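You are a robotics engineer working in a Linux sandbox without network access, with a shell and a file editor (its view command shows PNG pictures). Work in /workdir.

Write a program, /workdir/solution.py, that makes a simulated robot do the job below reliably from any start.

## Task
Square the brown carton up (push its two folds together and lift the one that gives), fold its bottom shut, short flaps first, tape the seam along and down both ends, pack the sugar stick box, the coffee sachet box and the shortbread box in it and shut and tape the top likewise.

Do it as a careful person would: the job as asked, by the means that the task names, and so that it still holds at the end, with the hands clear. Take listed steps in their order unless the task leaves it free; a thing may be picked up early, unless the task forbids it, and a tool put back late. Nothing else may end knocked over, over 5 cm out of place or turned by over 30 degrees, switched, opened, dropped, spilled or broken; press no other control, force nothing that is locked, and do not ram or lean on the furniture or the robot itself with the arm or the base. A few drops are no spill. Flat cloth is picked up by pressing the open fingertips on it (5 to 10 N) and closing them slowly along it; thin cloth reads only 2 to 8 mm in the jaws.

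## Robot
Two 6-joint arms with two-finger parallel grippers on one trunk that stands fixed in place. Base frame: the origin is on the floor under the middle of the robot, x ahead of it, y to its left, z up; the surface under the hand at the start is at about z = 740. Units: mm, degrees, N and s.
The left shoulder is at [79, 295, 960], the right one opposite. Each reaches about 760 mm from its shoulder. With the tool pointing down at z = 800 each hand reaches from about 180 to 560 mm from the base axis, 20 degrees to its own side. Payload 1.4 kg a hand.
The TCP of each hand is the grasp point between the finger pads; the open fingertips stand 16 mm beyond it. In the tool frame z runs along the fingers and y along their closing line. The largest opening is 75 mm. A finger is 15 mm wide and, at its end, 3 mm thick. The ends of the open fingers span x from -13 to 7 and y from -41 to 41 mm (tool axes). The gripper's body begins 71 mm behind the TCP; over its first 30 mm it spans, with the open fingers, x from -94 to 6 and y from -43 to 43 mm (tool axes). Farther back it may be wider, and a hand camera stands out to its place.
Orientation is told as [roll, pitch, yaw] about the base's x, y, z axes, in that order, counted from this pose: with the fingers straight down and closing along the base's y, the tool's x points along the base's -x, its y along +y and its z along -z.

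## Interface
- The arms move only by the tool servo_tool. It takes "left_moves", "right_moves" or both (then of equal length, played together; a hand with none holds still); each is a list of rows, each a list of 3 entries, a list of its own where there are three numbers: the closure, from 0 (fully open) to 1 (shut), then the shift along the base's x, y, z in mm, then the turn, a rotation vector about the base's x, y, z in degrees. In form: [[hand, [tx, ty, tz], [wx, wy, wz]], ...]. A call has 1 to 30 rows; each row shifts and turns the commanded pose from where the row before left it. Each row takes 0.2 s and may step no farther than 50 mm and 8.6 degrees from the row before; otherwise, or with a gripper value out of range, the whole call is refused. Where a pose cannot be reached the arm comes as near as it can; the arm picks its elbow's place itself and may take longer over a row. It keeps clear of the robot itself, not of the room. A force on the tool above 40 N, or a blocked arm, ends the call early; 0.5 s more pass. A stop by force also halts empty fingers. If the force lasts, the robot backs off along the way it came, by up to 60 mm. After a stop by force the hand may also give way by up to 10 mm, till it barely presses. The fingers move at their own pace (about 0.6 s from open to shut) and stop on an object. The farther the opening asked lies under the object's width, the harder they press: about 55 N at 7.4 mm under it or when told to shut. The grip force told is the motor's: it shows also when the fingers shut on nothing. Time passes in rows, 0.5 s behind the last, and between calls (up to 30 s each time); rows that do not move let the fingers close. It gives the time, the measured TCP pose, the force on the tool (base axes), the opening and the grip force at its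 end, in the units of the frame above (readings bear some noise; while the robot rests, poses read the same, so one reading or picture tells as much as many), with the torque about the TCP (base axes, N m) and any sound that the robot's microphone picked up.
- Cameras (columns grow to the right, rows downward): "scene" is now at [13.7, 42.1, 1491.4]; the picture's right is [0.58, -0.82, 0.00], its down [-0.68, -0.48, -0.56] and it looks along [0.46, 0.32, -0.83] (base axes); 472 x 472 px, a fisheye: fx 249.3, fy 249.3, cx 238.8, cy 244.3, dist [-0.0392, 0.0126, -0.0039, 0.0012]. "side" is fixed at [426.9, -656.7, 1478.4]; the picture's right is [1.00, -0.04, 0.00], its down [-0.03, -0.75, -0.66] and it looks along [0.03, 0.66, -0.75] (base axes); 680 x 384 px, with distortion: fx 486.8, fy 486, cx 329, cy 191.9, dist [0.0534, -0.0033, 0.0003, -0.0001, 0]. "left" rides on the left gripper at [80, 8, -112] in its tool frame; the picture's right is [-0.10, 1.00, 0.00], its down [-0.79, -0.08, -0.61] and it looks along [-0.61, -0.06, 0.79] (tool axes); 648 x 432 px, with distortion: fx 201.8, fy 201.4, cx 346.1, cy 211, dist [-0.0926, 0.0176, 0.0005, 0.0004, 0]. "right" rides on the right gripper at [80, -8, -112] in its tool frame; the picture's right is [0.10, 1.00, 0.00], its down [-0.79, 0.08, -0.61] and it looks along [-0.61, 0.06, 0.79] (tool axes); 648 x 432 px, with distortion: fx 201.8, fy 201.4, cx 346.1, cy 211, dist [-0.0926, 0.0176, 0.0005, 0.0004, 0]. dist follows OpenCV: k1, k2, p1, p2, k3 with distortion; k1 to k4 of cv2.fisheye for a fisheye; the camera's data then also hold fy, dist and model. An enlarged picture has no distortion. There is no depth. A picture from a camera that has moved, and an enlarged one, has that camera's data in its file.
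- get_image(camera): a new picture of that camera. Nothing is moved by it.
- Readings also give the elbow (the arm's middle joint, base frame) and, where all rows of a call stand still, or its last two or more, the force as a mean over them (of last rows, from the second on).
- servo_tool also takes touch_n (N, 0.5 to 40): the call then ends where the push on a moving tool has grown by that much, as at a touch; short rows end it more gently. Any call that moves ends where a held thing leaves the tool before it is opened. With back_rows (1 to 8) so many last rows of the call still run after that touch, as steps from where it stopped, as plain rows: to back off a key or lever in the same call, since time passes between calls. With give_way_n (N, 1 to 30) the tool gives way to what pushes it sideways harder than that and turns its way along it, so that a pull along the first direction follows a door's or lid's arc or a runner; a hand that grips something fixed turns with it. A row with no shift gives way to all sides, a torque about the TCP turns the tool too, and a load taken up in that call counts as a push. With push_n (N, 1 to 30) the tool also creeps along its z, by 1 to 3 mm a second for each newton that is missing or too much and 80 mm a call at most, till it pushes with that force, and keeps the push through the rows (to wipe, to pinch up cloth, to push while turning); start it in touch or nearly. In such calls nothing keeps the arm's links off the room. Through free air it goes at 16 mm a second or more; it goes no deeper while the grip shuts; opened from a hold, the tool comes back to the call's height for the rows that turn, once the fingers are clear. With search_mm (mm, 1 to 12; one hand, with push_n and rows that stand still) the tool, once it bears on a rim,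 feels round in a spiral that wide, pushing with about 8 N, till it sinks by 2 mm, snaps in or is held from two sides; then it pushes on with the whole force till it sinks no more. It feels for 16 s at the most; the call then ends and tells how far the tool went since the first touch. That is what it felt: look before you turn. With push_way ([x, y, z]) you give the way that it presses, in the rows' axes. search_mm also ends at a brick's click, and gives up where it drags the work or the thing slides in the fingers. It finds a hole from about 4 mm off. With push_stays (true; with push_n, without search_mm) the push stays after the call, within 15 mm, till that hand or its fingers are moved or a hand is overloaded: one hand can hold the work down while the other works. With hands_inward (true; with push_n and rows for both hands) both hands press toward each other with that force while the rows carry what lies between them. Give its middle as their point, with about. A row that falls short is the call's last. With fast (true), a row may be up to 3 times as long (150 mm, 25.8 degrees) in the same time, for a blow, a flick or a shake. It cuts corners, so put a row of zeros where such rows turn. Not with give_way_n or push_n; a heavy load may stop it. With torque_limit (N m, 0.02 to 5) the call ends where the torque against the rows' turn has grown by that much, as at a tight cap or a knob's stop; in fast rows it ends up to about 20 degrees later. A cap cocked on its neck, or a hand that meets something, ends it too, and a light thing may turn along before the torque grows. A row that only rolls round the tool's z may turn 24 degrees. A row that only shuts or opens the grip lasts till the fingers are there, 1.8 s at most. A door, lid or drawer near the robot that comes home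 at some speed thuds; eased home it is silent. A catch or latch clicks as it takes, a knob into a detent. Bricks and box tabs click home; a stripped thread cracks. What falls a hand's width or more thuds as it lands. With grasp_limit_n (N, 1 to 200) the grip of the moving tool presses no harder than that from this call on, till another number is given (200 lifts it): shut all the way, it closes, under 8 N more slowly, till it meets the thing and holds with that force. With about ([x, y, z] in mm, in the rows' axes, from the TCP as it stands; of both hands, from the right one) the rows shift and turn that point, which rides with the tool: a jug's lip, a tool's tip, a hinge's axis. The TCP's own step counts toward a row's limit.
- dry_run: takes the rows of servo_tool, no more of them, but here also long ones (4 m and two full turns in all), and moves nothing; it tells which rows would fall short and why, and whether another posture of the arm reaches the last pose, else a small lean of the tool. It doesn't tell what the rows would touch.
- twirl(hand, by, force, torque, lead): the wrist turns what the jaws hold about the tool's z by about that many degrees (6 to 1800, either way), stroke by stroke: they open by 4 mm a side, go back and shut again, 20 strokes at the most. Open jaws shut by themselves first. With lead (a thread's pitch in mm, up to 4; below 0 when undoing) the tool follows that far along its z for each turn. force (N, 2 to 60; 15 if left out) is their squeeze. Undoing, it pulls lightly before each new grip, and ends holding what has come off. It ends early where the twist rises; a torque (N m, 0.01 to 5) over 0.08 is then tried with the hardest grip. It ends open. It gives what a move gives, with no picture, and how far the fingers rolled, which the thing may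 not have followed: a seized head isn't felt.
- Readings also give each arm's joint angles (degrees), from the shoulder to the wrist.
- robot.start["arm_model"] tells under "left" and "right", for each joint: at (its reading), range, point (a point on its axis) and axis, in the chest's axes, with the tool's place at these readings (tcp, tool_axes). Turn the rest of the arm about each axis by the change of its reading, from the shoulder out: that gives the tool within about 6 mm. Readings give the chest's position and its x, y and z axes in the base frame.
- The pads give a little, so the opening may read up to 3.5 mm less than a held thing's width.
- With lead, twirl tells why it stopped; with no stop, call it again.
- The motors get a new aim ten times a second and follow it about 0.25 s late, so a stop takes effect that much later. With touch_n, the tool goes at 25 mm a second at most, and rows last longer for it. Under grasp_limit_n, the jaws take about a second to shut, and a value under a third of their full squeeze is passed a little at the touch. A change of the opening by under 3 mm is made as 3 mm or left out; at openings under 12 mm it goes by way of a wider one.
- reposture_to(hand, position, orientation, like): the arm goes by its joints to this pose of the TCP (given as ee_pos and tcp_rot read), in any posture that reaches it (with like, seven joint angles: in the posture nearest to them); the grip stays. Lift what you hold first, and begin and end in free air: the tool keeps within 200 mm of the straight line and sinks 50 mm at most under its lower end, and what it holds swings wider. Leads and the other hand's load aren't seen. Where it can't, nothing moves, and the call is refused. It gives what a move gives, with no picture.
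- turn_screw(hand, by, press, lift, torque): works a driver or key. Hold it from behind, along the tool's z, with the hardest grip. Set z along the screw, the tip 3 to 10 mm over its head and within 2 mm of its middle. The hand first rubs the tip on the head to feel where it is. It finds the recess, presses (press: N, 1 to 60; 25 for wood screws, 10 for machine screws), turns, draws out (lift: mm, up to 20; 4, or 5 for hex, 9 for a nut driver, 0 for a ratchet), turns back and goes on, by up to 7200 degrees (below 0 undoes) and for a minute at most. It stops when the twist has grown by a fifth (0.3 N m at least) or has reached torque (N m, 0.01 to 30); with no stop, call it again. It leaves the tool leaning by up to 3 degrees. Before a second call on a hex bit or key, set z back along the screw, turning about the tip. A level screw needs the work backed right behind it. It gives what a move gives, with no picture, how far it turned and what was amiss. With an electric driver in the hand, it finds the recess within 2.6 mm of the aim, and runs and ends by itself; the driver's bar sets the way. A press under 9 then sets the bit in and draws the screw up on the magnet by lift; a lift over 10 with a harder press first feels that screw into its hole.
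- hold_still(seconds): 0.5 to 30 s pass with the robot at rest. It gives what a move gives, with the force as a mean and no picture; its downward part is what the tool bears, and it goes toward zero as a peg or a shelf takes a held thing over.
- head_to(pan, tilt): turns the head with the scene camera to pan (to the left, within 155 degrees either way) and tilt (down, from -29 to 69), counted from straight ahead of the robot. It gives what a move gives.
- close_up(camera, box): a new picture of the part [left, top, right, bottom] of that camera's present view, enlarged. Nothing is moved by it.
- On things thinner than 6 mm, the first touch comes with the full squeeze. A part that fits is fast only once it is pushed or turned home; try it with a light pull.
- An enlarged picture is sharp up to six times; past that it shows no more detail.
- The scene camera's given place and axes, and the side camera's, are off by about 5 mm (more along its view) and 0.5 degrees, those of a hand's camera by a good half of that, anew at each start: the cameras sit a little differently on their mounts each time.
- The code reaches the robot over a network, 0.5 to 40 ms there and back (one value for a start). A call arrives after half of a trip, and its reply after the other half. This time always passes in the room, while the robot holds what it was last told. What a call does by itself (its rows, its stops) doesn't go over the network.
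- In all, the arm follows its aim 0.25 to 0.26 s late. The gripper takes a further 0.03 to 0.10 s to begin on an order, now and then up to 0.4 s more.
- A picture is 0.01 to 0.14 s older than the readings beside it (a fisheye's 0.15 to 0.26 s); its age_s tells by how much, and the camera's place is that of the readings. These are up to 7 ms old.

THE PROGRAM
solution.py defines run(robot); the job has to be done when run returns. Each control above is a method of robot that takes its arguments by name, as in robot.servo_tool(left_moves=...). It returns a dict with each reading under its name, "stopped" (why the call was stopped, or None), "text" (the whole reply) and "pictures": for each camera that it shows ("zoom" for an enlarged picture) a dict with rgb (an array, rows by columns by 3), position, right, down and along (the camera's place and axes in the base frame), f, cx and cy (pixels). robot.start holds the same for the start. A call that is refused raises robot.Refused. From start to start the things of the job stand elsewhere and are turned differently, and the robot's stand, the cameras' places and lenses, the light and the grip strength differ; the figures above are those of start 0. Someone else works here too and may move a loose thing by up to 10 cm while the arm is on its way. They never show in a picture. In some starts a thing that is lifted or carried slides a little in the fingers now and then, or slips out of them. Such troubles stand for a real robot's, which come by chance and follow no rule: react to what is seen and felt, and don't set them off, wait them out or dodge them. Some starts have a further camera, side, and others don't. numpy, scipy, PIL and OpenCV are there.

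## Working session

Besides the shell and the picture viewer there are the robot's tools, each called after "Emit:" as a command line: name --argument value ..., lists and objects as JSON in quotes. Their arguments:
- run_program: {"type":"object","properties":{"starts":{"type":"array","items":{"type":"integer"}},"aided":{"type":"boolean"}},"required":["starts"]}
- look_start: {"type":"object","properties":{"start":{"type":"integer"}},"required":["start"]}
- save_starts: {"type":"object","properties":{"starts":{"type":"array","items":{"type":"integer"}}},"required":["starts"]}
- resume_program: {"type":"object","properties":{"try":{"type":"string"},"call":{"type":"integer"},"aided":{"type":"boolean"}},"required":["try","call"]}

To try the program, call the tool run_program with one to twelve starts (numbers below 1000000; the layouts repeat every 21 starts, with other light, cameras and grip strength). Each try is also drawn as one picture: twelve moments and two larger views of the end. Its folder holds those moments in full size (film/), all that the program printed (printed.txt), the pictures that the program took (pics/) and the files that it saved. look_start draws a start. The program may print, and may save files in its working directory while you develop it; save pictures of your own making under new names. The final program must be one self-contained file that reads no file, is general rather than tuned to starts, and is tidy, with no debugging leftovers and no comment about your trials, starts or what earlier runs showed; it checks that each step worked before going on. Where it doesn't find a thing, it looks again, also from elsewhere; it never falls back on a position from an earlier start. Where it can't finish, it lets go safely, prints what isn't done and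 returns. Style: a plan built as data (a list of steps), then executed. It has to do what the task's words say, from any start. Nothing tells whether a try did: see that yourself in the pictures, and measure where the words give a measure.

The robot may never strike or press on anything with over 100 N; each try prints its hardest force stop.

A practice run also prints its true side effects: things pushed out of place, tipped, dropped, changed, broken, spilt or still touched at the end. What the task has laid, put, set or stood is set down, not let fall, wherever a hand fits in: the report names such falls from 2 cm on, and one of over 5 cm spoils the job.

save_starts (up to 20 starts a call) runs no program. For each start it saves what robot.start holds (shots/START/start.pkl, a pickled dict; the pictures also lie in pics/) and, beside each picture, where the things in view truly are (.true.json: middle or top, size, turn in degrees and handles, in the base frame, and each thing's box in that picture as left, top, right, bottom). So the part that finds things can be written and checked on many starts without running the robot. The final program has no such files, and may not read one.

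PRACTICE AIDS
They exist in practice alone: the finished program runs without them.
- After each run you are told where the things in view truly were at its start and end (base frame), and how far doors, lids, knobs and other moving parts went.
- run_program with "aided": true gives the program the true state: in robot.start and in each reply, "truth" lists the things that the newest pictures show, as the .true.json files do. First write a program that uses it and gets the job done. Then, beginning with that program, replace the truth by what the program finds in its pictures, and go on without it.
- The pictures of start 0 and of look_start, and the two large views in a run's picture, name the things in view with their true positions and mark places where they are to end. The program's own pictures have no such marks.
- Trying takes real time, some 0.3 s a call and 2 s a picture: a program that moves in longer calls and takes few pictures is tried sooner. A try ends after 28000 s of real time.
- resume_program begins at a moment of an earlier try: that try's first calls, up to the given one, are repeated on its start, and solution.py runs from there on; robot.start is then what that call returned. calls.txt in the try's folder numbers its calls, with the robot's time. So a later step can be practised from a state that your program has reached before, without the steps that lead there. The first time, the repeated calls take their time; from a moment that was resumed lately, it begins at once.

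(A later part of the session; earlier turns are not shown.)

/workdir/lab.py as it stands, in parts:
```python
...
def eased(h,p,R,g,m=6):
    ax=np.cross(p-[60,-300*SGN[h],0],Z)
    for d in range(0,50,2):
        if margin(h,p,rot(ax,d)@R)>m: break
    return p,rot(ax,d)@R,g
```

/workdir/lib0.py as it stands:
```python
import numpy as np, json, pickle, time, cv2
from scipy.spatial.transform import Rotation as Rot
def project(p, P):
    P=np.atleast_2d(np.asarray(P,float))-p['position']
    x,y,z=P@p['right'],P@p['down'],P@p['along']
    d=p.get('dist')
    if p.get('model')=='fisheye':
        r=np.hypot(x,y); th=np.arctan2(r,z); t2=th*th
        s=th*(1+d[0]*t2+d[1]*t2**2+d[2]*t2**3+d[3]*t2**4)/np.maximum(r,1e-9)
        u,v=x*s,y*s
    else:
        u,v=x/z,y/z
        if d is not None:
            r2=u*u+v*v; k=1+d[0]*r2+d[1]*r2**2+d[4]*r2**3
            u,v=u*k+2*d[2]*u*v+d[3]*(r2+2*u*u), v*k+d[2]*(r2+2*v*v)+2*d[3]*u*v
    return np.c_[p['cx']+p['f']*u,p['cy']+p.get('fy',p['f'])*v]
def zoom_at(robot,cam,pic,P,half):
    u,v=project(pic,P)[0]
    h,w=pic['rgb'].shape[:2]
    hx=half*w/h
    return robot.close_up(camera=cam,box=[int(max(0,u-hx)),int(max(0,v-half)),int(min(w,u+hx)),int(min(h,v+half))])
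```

View /workdir/runs/085_start1/film.png

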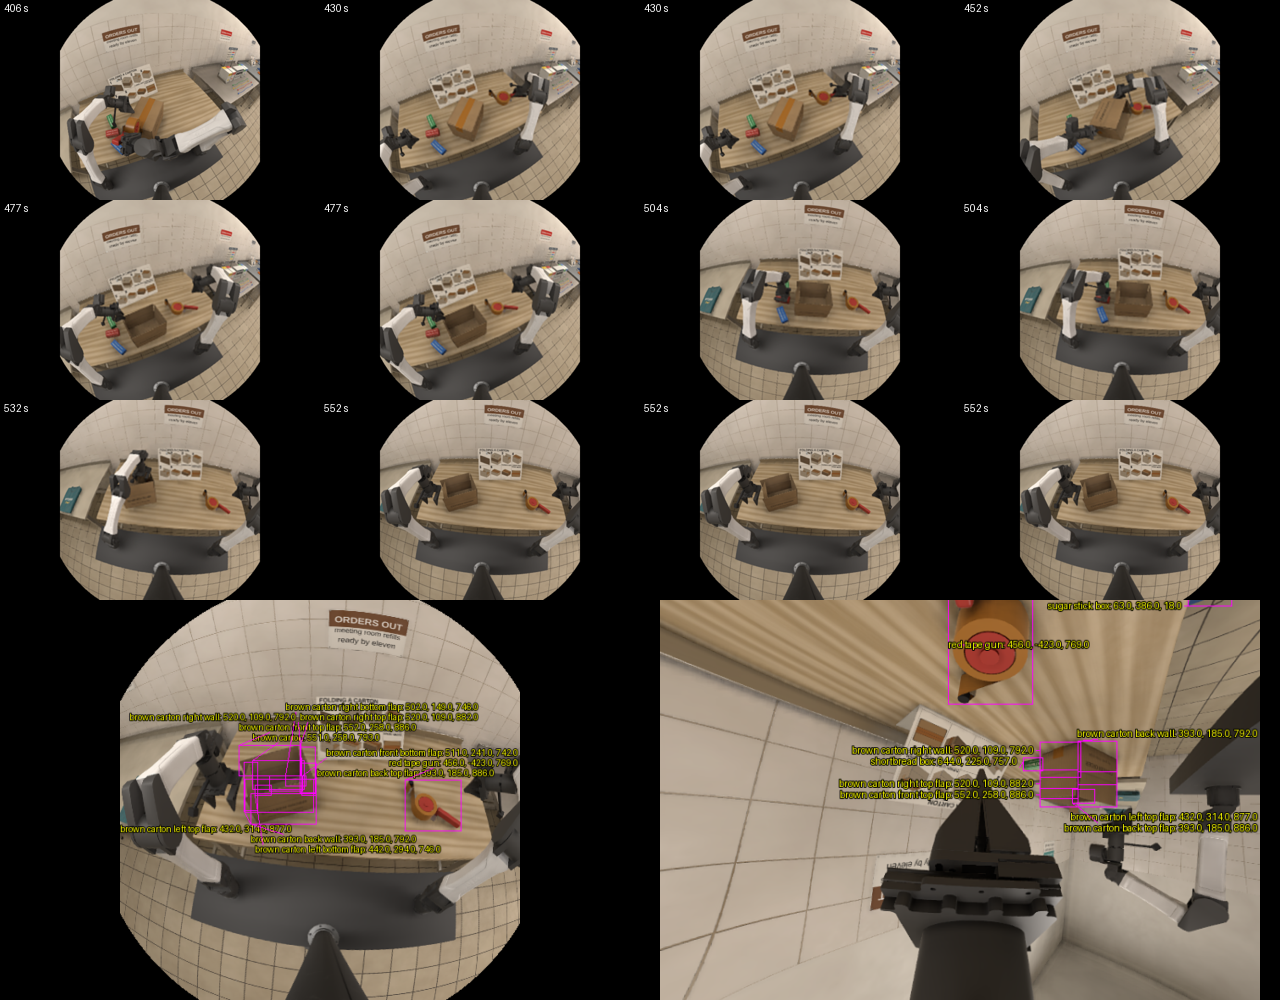

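```bash
cd /workdir
for r in 081 082 083 084 085; do echo $r $(stat -c %y runs/${r}_start1/printed.txt | cut -c12-19) $(stat -c %w runs/${r}_start1 | cut -c12-19); done; cat runs/055_start1/solution.py runs/058_start1/solution.py runs/060_start1/solution.py runs/040_start1/solution.py
```

```text
081 04:32:03 04:31:20
082 04:33:54 04:33:15
083 04:35:53 04:35:21
084 04:39:39 04:38:09
085 04:44:47 04:43:29
import sys; sys.path.insert(0,'/workdir')
from lab import *
def run(robot):
    b=Lab(robot); b.resume('040_start1',45)
    C,y,a,n=frame2(b); Cb=np.array(b.T['back wall']['centre'])-86.7*n; Cb[2]=877
    p,R=base(Cb,a,-85,60)
    b.go(left=[(p-R[:,2]*60,R,0),(p,R,0)],step=20,turn=8); b.go(left=[(p,R,.5),(p,R,1)]); b.st('gripped')
    C=np.array([390,-110,877.]); a=A(-72); n=np.cross(Z,a)
    b.go(left=(*base(C,a,-85,60),1),step=10,turn=3); b.st('placed')
    G=lambda f:grippose(C+118*a+47*Z,-a,n,30,f)
    p,R=G(0); b.go(right=[(p-R[:,2]*60+a*60,R,0),(p-R[:,2]*60,R,0),(p,R,0)],step=30,turn=8); b.go(right=[(p,R,.5),(p,R,1)]); b.st('gripped')
    b.go(right=[(*G(f),1) for f in np.linspace(0,52,6)],turn=5); b.call('hold_still',seconds=4); b.st('bent')
    p,R=G(30); b.go(right=[(p,R,1),(p,R,.6),(p,R,.6),(p-R[:,2]*60,R,.6)],turn=8); b.st('left it')
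    for sg,f1 in ((1,25),(-1,0)):
        P=lambda *k:shortR(C,a,sg,*k)
        p,R,_=P(f1,0,25)
        if sg<0: b.go(left=(*base(C,a,-85,60,-10),1),right=[(C+Z*150,wedge(a,25,28,-10),1),(C+Z*185-a*70-n*20,wedge(a,30,35,0),1)],step=30)
        b.go(right=[(p+Z*40,R,1),(p,R,1)],step=30,turn=8); b.st('beside')
        b.go(right=[P(f1,0,4),P(f1+5,2),P(f1+15,5),P(45,5)],step=8); b.st(45)
        for f0 in (60,90,120,150): b.go(right=[P(f0-10,5),P(f0,5)],step=10); b.st(f0)
        b.call('hold_still',seconds=15); b.st('held')
        b.go(right=[P(f,0,4) for f in np.linspace(150,85,5)]+[P(80,0,25)],step=12); b.st('released')
    b.pic('scene'); b.st('rest')
import sys; sys.path.insert(0,'/workdir')
from lab import *
def run(robot):
    b=Lab(robot); b.resume('056_start1',67)
    C=np.array([380,-40,877.]); a=A(-88); n=np.cross(Z,a)
    b.go(right=(*rbase(C,a,70,55,-8),1)); b.st('leaned')
    P=lambda *k:shortL(C,a,*k)
    b.go(left=[P(0,0,4),P(5,2),P(15,5),P(30,5)],step=8); b.st(30)
    for f0 in (60,90,125): b.go(left=[P(f0-20,5),P(f0-10,5),P(f0,5)],step=10); b.st(f0)
    b.call('hold_still',seconds=15); b.st('held')
    b.go(left=[P(f,0,4) for f in np.linspace(125,70,5)]+[P(60,0,30),P(30,0,50)],step=12); b.st('released')
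    for f in (15,30,45,55): b.go(right=(*rbase(C,a,70,55,f),1),turn=4); b.st(f'back {f}')
    b.pic('scene'); b.st('rest')
import sys; sys.path.insert(0,'/workdir')
from lab import *
def run(robot):
    b=Lab(robot); b.resume('058_start1',73)
    C=np.array([380,-40,877.]); a=A(-88); n=np.cross(Z,a)
    P=lambda *k:shortL(C,a,*k)
    b.go(left=[P(135,5),P(146,5)],step=10); b.call('hold_still',seconds=15); b.st('held')
    b.go(left=[P(f,0,4) for f in np.linspace(146,80,5)]+[P(60,0,30),P(30,0,50)],step=12); b.st('released')
    G=lambda f:lgrip(C,a,-1,-88,68,f)
    p,R=G(0); b.go(left=[(p-R[:,2]*110+Z*20,R,0),(p,R,0)],step=25,turn=8); b.go(left=[(p,R,.5),(p,R,1)]); b.st('gripped')
    p,R=rbase(C,a,70,55,-8); b.go(right=[(p,R,.6),(p,R,.6),(p-R[:,2]*80-n*20,R,.6),(np.array([330,-290,1040.]),ori(45,42,0),1)],turn=8); b.st('right off')
    C=np.array([420,-110,877.]); a=A(-70); n=np.cross(Z,a)
    b.go(left=(*G(0),1),step=10,turn=3); b.st('placed')
    b.go(left=[(*G(f),1) for f in np.linspace(0,58,7)],turn=4); b.st('bent')
    Q=lambda *k:frontR(C,a,*k)
    b.go(right=[Q(50,0,40),Q(58,0,6),Q(60,2)],step=15,turn=8); b.st('on it')
    p,R=G(58); b.go(left=[(p,R,.6),(p,R,.6),(p-R[:,2]*90,R,.6)]); b.st('let go')
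    b.go(right=[Q(65,5),Q(75,6),Q(90,6),Q(90,12)],step=8); b.st('pinned')
    G=lambda f:lgrip(C,a,1,-85,60,f)
    p,R=G(0); b.go(left=[(p-R[:,2]*110,R,0),(p,R,0)],step=25,turn=8); b.go(left=[(p,R,.5),(p,R,1)]); b.st('gripped')
    b.go(left=[(*G(f),1) for f in np.linspace(0,62,7)],turn=4); b.call('hold_still',seconds=4); b.st('bent')
    p,R=G(35); b.go(left=[(p,R,1),(p,R,.6),(p,R,.6),(p-R[:,2]*90,R,.6)],turn=8); b.st('let go')
    P=lambda *k:backL(C,a,*k)
    p,R,_=P(32,0,20); b.go(left=[(p-a*70+Z*20,R,0),(p,R,0)],step=25,turn=8); b.st('behind')
    for f0 in (50,70,90): b.go(left=[P(f0-15,4),P(f0,6)],step=8); b.st(f0)
    T=C+Z*54.5; b.go(left=holdL(T,a,-75,14,0,52)); b.st('hold')
    b.go(right=[Q(80,0,20),Q(60,0,40),(np.array([420,-400,950.]),ori(18,40,0),0)],step=30,turn=8); b.st('flat')
    b.call('head_to',pan=-25,tilt=55); b.pic('scene'); b.pic('right'); print([t for k,t in b.T.items() if 'tape' in k])
    c=np.array([602,-469,768.]); B=rot(Z,18); G=c+B@GP; R=B@RGN
    b.go(right=[(G-R[:,2]*80,R,.2),(G,R,.2)],step=25); b.go(right=[(None,None,.6),(None,None,1)]); print(b.r['right_grip_width'])
    G2=np.array([450,-470,768.]); B2=rot(Z,55)
    b.go(right=[gunff(G+Z*15,R,RG=RGN),gunff(G2+Z*15,B2@RGN,RG=RGN),(G2,B2@RGN,1)],step=20,turn=5)
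    R=B2@RGN; R2=B2@RGO; b.go(right=[(G2,R,.3),(G2,R,.3),(G2+Z*90,R,.3)]); b.pic('right'); print([t for k,t in b.T.items() if 'tape' in k])
    b.go(right=[(G2+Z*110,B2@R0,.3),(G2+Z*110,rot(Z,-35)@R0,.3),(G2+Z*110,R2,.3),(G2,R2,.3)],turn=8.5)
    b.go(right=[(None,None,.6),(None,None,1)]); print(b.r['right_grip_width'])
    b.go(right=[gunff(G2+Z*40,R2),gunff(G2+Z*150,R2)],step=20); b.pic('scene'); b.pic('right'); print([t for k,t in b.T.items() if 'tape' in k]); b.st('gun up')
import sys; sys.path.insert(0,'/workdir')
from lab import *
def run(robot):
    b=Lab(robot); b.resume('037_start1',34)
    print(b.cmd)
    b.go(right=(np.array([300,-400,1000.]),ori(20,20,0),1),step=40,turn=8)
    b.pic('scene'); b.st('start')
    flapturn(b,(420,-130),-55)
    b.pic('scene'); b.pic('side')
```

```bash
cd /workdir && ls && cat kin.py && cat bot.py
```

```text
__pycache__
bot.py
dev.py
dry.py
fitk.py
geo.py
gun.py
kin.py
lab.py
last.sh
lib0.py
mont.py
overview.py
pics
raw.pkl
runs
shots
solution.py
srch.py
start0
v
import numpy as np
from scipy.spatial.transform import Rotation as Rot
R0=np.diag([-1.,1,-1]); T0=np.array([[0,0,1.],[0,1,0],[-1,0,0]])
X,Y,Z=np.eye(3)
SGN={'left':-1,'right':1}
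LO=np.array([-148,-88,2,-88,2,-118.]); HI=np.array([173,118,175,88,178,118.])
def rot(axis,deg):
    a=np.asarray(axis,float); x,y,z=a/np.linalg.norm(a); t=np.radians(deg); c,s=np.cos(t),np.sin(t); C=1-c
    return np.array([[c+x*x*C,x*y*C-z*s,x*z*C+y*s],[y*x*C+z*s,c+y*y*C,y*z*C-x*s],[z*x*C-y*s,z*y*C+x*s,c+z*z*C]])
def rpy2R(e): return Rot.from_euler('xyz',e,degrees=True).as_matrix()@R0
def R2rpy(R): return Rot.from_matrix(R@R0).as_euler('xyz',degrees=True)
def unit(v): v=np.asarray(v,float); return v/np.linalg.norm(v)
def frame(z,y=None,x=None):
    z=unit(z)
    if y is not None:
        y=unit(np.asarray(y,float)-z*np.dot(y,z)); x=np.cross(y,z)
    else:
        x=unit(np.asarray(x,float)-z*np.dot(x,z)); y=np.cross(z,x)
    return np.c_[x,y,z]
def fk(hand,q,full=False):
    s=SGN[hand]; R=rot(Z,s*q[0]); b=np.array([60,-300.*s,960]); sh=b+R@[20,0,0]
    R=R@rot(Y,q[1]); el=sh+R@[0,0,264]
    R=R@rot(Y,q[2]-90); w5=el+R@[245,0,60]
    R=R@rot(Y,q[3]); W=w5+R@[74,0,0]
    R=R@rot(Z,-s*(q[4]-90))@rot(X,s*q[5])@T0
    p=W+R@[44,0,166.3]
    return (p,R,np.array([sh,el,w5,W])) if full else (p,R)
FL=np.hypot(245,60); FA=np.degrees(np.arctan2(60,245))
def ik(hand,p,R):
    s=SGN[hand]; W=np.asarray(p,float)-R@[44,0,166.3]-[60,-300.*s,960]
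    a=np.degrees(np.arctan2(W[1],W[0])); M=rot(Z,-a)@R@T0.T
    b=np.degrees(np.arcsin(np.clip(M[1,0],-1,1))); pit=np.degrees(np.arctan2(-M[2,0],M[0,0]))
    if pit<-120: pit+=360
    c=np.degrees(np.arctan2(-M[1,2],M[1,1]))
    r=np.hypot(W[0],W[1])-20-74*np.cos(np.radians(pit)); h=W[2]+74*np.sin(np.radians(pit))
    D=np.hypot(r,h); cs=(D*D-264**2-FL**2)/(2*264*FL)
    if cs>1: return np.array([s*a,90,FA-(D-264-FL),0,90-s*b,s*c])-[0,0,FA,0,0,0]
    e=np.degrees(np.arccos(max(cs,-1)))
    q2=np.degrees(np.arctan2(r,h)-np.arctan2(FL*np.sin(np.radians(e)),264+FL*cs)); q4=e+FA
    return np.array([s*a,q2,q4,pit+90-q2-q4,90-s*b,s*c])
def margin(hand,p,R):
    q=ik(hand,p,R); m=np.minimum(q-LO,HI-q); m[2]=min(m[2],q[2]-FA)
    return m.min()
def q6(r,hand): 
    q=r[hand+'_joint angles']; return np.array(q[:2]+q[3:])
KJ=np.array([80,80,80,15,12,10.])
def jac(h,q):
    p,R=fk(h,q); J=np.zeros((6,6))
    for i in range(6):
        d=np.zeros(6); d[i]=1e-3; p2,R2=fk(h,q+d)
        J[:3,i]=(p2-p)/1000/np.radians(1e-3); J[3:,i]=Rot.from_matrix(R2@R.T).as_rotvec()/np.radians(1e-3)
    return J
def ff(h,p,R,F,o=(0,0,16),M=(0,0,0)):
    """command that leaves the tool at (p,R) while it exerts F at tool point o"""
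    assert margin(h,p,R)>0,('ik',h,p,ik(h,p,R))
    q=ik(h,p,R); F=np.asarray(F,float); w=np.r_[F,np.cross(R@np.asarray(o,float)/1000,F)+M]
    return fk(h,q+np.degrees(jac(h,q).T@w/KJ))
def body(h,p,R):
    """clearance (mm) of hand and wrist to the shelf and the shoulder base"""
    sh,el,w5,W=fk(h,ik(h,p,R),True)[2]; s=SGN[h]
    P=np.array([p+R@[88,-8*s,-122],p+R@[44,-4*s,-135],p+R@[-44,0,-100],p+R@[-70,40,-85],p+R@[-70,-40,-85],p+R@[0,0,10],W,w5,w5+(el-w5)*.3]); r=np.array([25,15,45,20,20,15,50,50,45])
    d1=np.hypot(np.maximum(P[:,0]-155,0),np.maximum(abs(P[:,2]-835)-22,0))
    d2=np.hypot(np.maximum(np.hypot(P[:,0]-60,P[:,1]+300*s)-62,0),np.maximum(P[:,2]-990,0))
    return (np.minimum(d1,d2)-r).min()
from kin import *
from lib0 import project
import json, pickle
np.set_printoptions(precision=1,suppress=True,linewidth=200)
H=('left','right')
def rv(A,B): return Rot.from_matrix(B@A.T).as_rotvec(degrees=True)
def rvm(w): return Rot.from_rotvec(w,degrees=True).as_matrix()
class Bot:
    def __init__(s,robot):
        s.robot=robot; s.r=robot.start; s.T={}; s.n=0; s.pics=dict(robot.start.get('pictures',{})); s.note(s.r)
        s.cmd={}; s.log={}; s.raw=[]
        for h in H: s.sync(h); s.cmd[h][2]=0. if s.r[h+'_grip_width']>70 else 1.
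    def resume(s,run,n):
        L=pickle.load(open(f'/workdir/runs/{run}/cmdlog.pkl','rb')); s.cmd=L[max(k for k in L if k<=n)]; s.n=n; s.log={k:v for k,v in L.items() if k<=n}
    def keep(s):
        s.log[s.n]={h:list(c) for h,c in s.cmd.items()}; pickle.dump(s.log,open('cmdlog.pkl','wb'))
    def sync(s,h):
        g=s.cmd[h][2] if h in s.cmd else 0.
        s.cmd[h]=[*s.pose(h),g]
    def pose(s,h): return np.array(s.r[h+'_ee_pos']),rpy2R(s.r[h+'_tcp_rot'])
    def F(s,h): return np.array(s.r[h+'_wrist_force'])
    def note(s,r):
        if 'left_ee_pos' in r: s.r=r
        for t in r.get('truth',[]): s.T[t['name'].replace('brown carton ','')]=dict(t,n=s.n)
        s.pics.update(r.get('pictures',{}))
        return r
    def call(s,name,**k):
        s.n+=1
        return s.note(getattr(s.robot,name)(**k))
    def jump(s,h,p,R,like=None):
        k={} if like is None else {'like':like}
        r=s.call('reposture_to',hand=h,position=[float(x) for x in p],orientation=[float(x) for x in R2rpy(R)],**k)
        s.cmd[h][:2]=np.array(p,float),R; s.keep()
        return r
    def go(s,left=None,right=None,step=25,turn=6,tag='',**k):
        """left/right: list of waypoints (p,R,g); None entries keep the former value"""
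        W={h:w for h,w in zip(H,(left,right)) if w is not None}
        W={h:([w] if isinstance(w,tuple) else w) for h,w in W.items()}
        n=max(len(w) for w in W.values()); rows={h:[] for h in W}; track={h:[] for h in W}
        cur={h:list(s.cmd[h]) for h in W}
        for i in range(n):
            nxt={}
            for h in W:
                w=tuple(W[h][min(i,len(W[h])-1)])+(None,None)
                nxt[h]=[cur[h][j] if w[j] is None else w[j] for j in range(3)]; nxt[h][0]=np.asarray(nxt[h][0],float)
            m=int(max(1,max(np.ceil(max(np.linalg.norm(nxt[h][0]-cur[h][0])/step,np.linalg.norm(rv(cur[h][1],nxt[h][1]))/turn)-1e-6) for h in W)))
            for h in W:
                d=(nxt[h][0]-cur[h][0])/m; w=rv(cur[h][1],nxt[h][1])/m
                for j in range(1,m+1):
                    rows[h].append([float(nxt[h][2]),d.tolist(),w.tolist()]); track[h].append([cur[h][0]+d*j,rvm(w*j)@cur[h][1],nxt[h][2]])
                cur[h]=nxt[h]
        N=len(next(iter(rows.values())))
        for h in W:
            mg=[margin(h,t[0],t[1]) for t in track[h]]
            bd=min(body(h,t[0],t[1]) for t in track[h])
            if bd<3: print('!! body',tag,h,round(bd))
            if min(mg)<1: print('!! margin',tag,h,round(min(mg),1),int(np.argmin(mg)),N,ik(h,*track[h][int(np.argmin(mg))][:2]))
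        for a in range(0,N,30):
            r=s.call('servo_tool',**{h+'_moves':rows[h][a:a+30] for h in W},**k)
            for h in W: s.cmd[h]=list(track[h][min(a+30,N)-1])
            if r['stopped'] or 'out of reach' in r['text']:
                print('!!',tag,r['stopped'],[l[:200] for l in r['text'].split('\n') if 'out of reach' in l])
                for h in (H if r['stopped'] else W): s.sync(h)
                break
        if not r['stopped'] and 'out of reach' not in r['text']:
            for h in W: s.raw.append((h,s.cmd[h][0],s.cmd[h][1],q6(r,h),s.F(h),np.array(r[h+'_moment'])))
            pickle.dump(s.raw,open('raw.pkl','wb'))
        s.keep(); s.show(tag,list(W))
        return r
    def show(s,tag,hands=H):
        r=s.r
        ex=[l for l in r['text'].split('\n') if l.split(':')[0] not in ('time_s','chest position','chest axes','head pan, tilt') and not l.startswith(('left_','right_')) and 'allow a turn' not in l]
        print(f'#{s.n} t={r["time_s"]}',tag,' | '.join(f'{h[0]} p{s.pose(h)[0]} e{s.pose(h)[0]-s.cmd[h][0]} er{rv(s.cmd[h][1],s.pose(h)[1])} F{s.F(h)} w{r[h+"_grip_width"]}' for h in hands),(r['stopped'] or '')[:90],*[e for e in ex if e!=r['stopped']])
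    def pic(s,cam): return s.call('get_image',camera=cam)['pictures'][cam]
    def zoom(s,cam,P,half):
        pic=s.pics[cam]
        u,v=project(pic,P)[0]; h,w=pic['rgb'].shape[:2]; hx=half*w/h
        u=np.clip(u,hx,w-hx); v=np.clip(v,half,h-half)
        return s.call('close_up',camera=cam,box=[int(u-hx),int(v-half),int(u+hx),int(v+half)])['pictures']['zoom']
    def angles(s):
        c=s.T.get('brown carton',{})
        print('   truth',c.get('centre'),c.get('yaw'),c.get('tilt'),'' if c.get('n')==s.n else 'OLD',' '.join(''.join(w[0] for w in k.split()[:-1])+('W' if 'wall' in k else '')+'='+str(t['now']) for k,t in sorted(s.T.items()) if 'now' in t and t['n']==s.n and abs(t['now'])>.5))

def at(P,R,o=(0,0,16)): return np.asarray(P,float)-R@np.array(o,float)
CAMP={'left':np.array([80,8,-112.]),'right':np.array([80,-8,-112.])}
CAMR={'left':np.c_[[-.10,1,0],[-.79,-.08,-.61],[-.61,-.06,.79]],'right':np.c_[[.10,1,0],[-.79,.08,-.61],[-.61,.06,.79]]}
```

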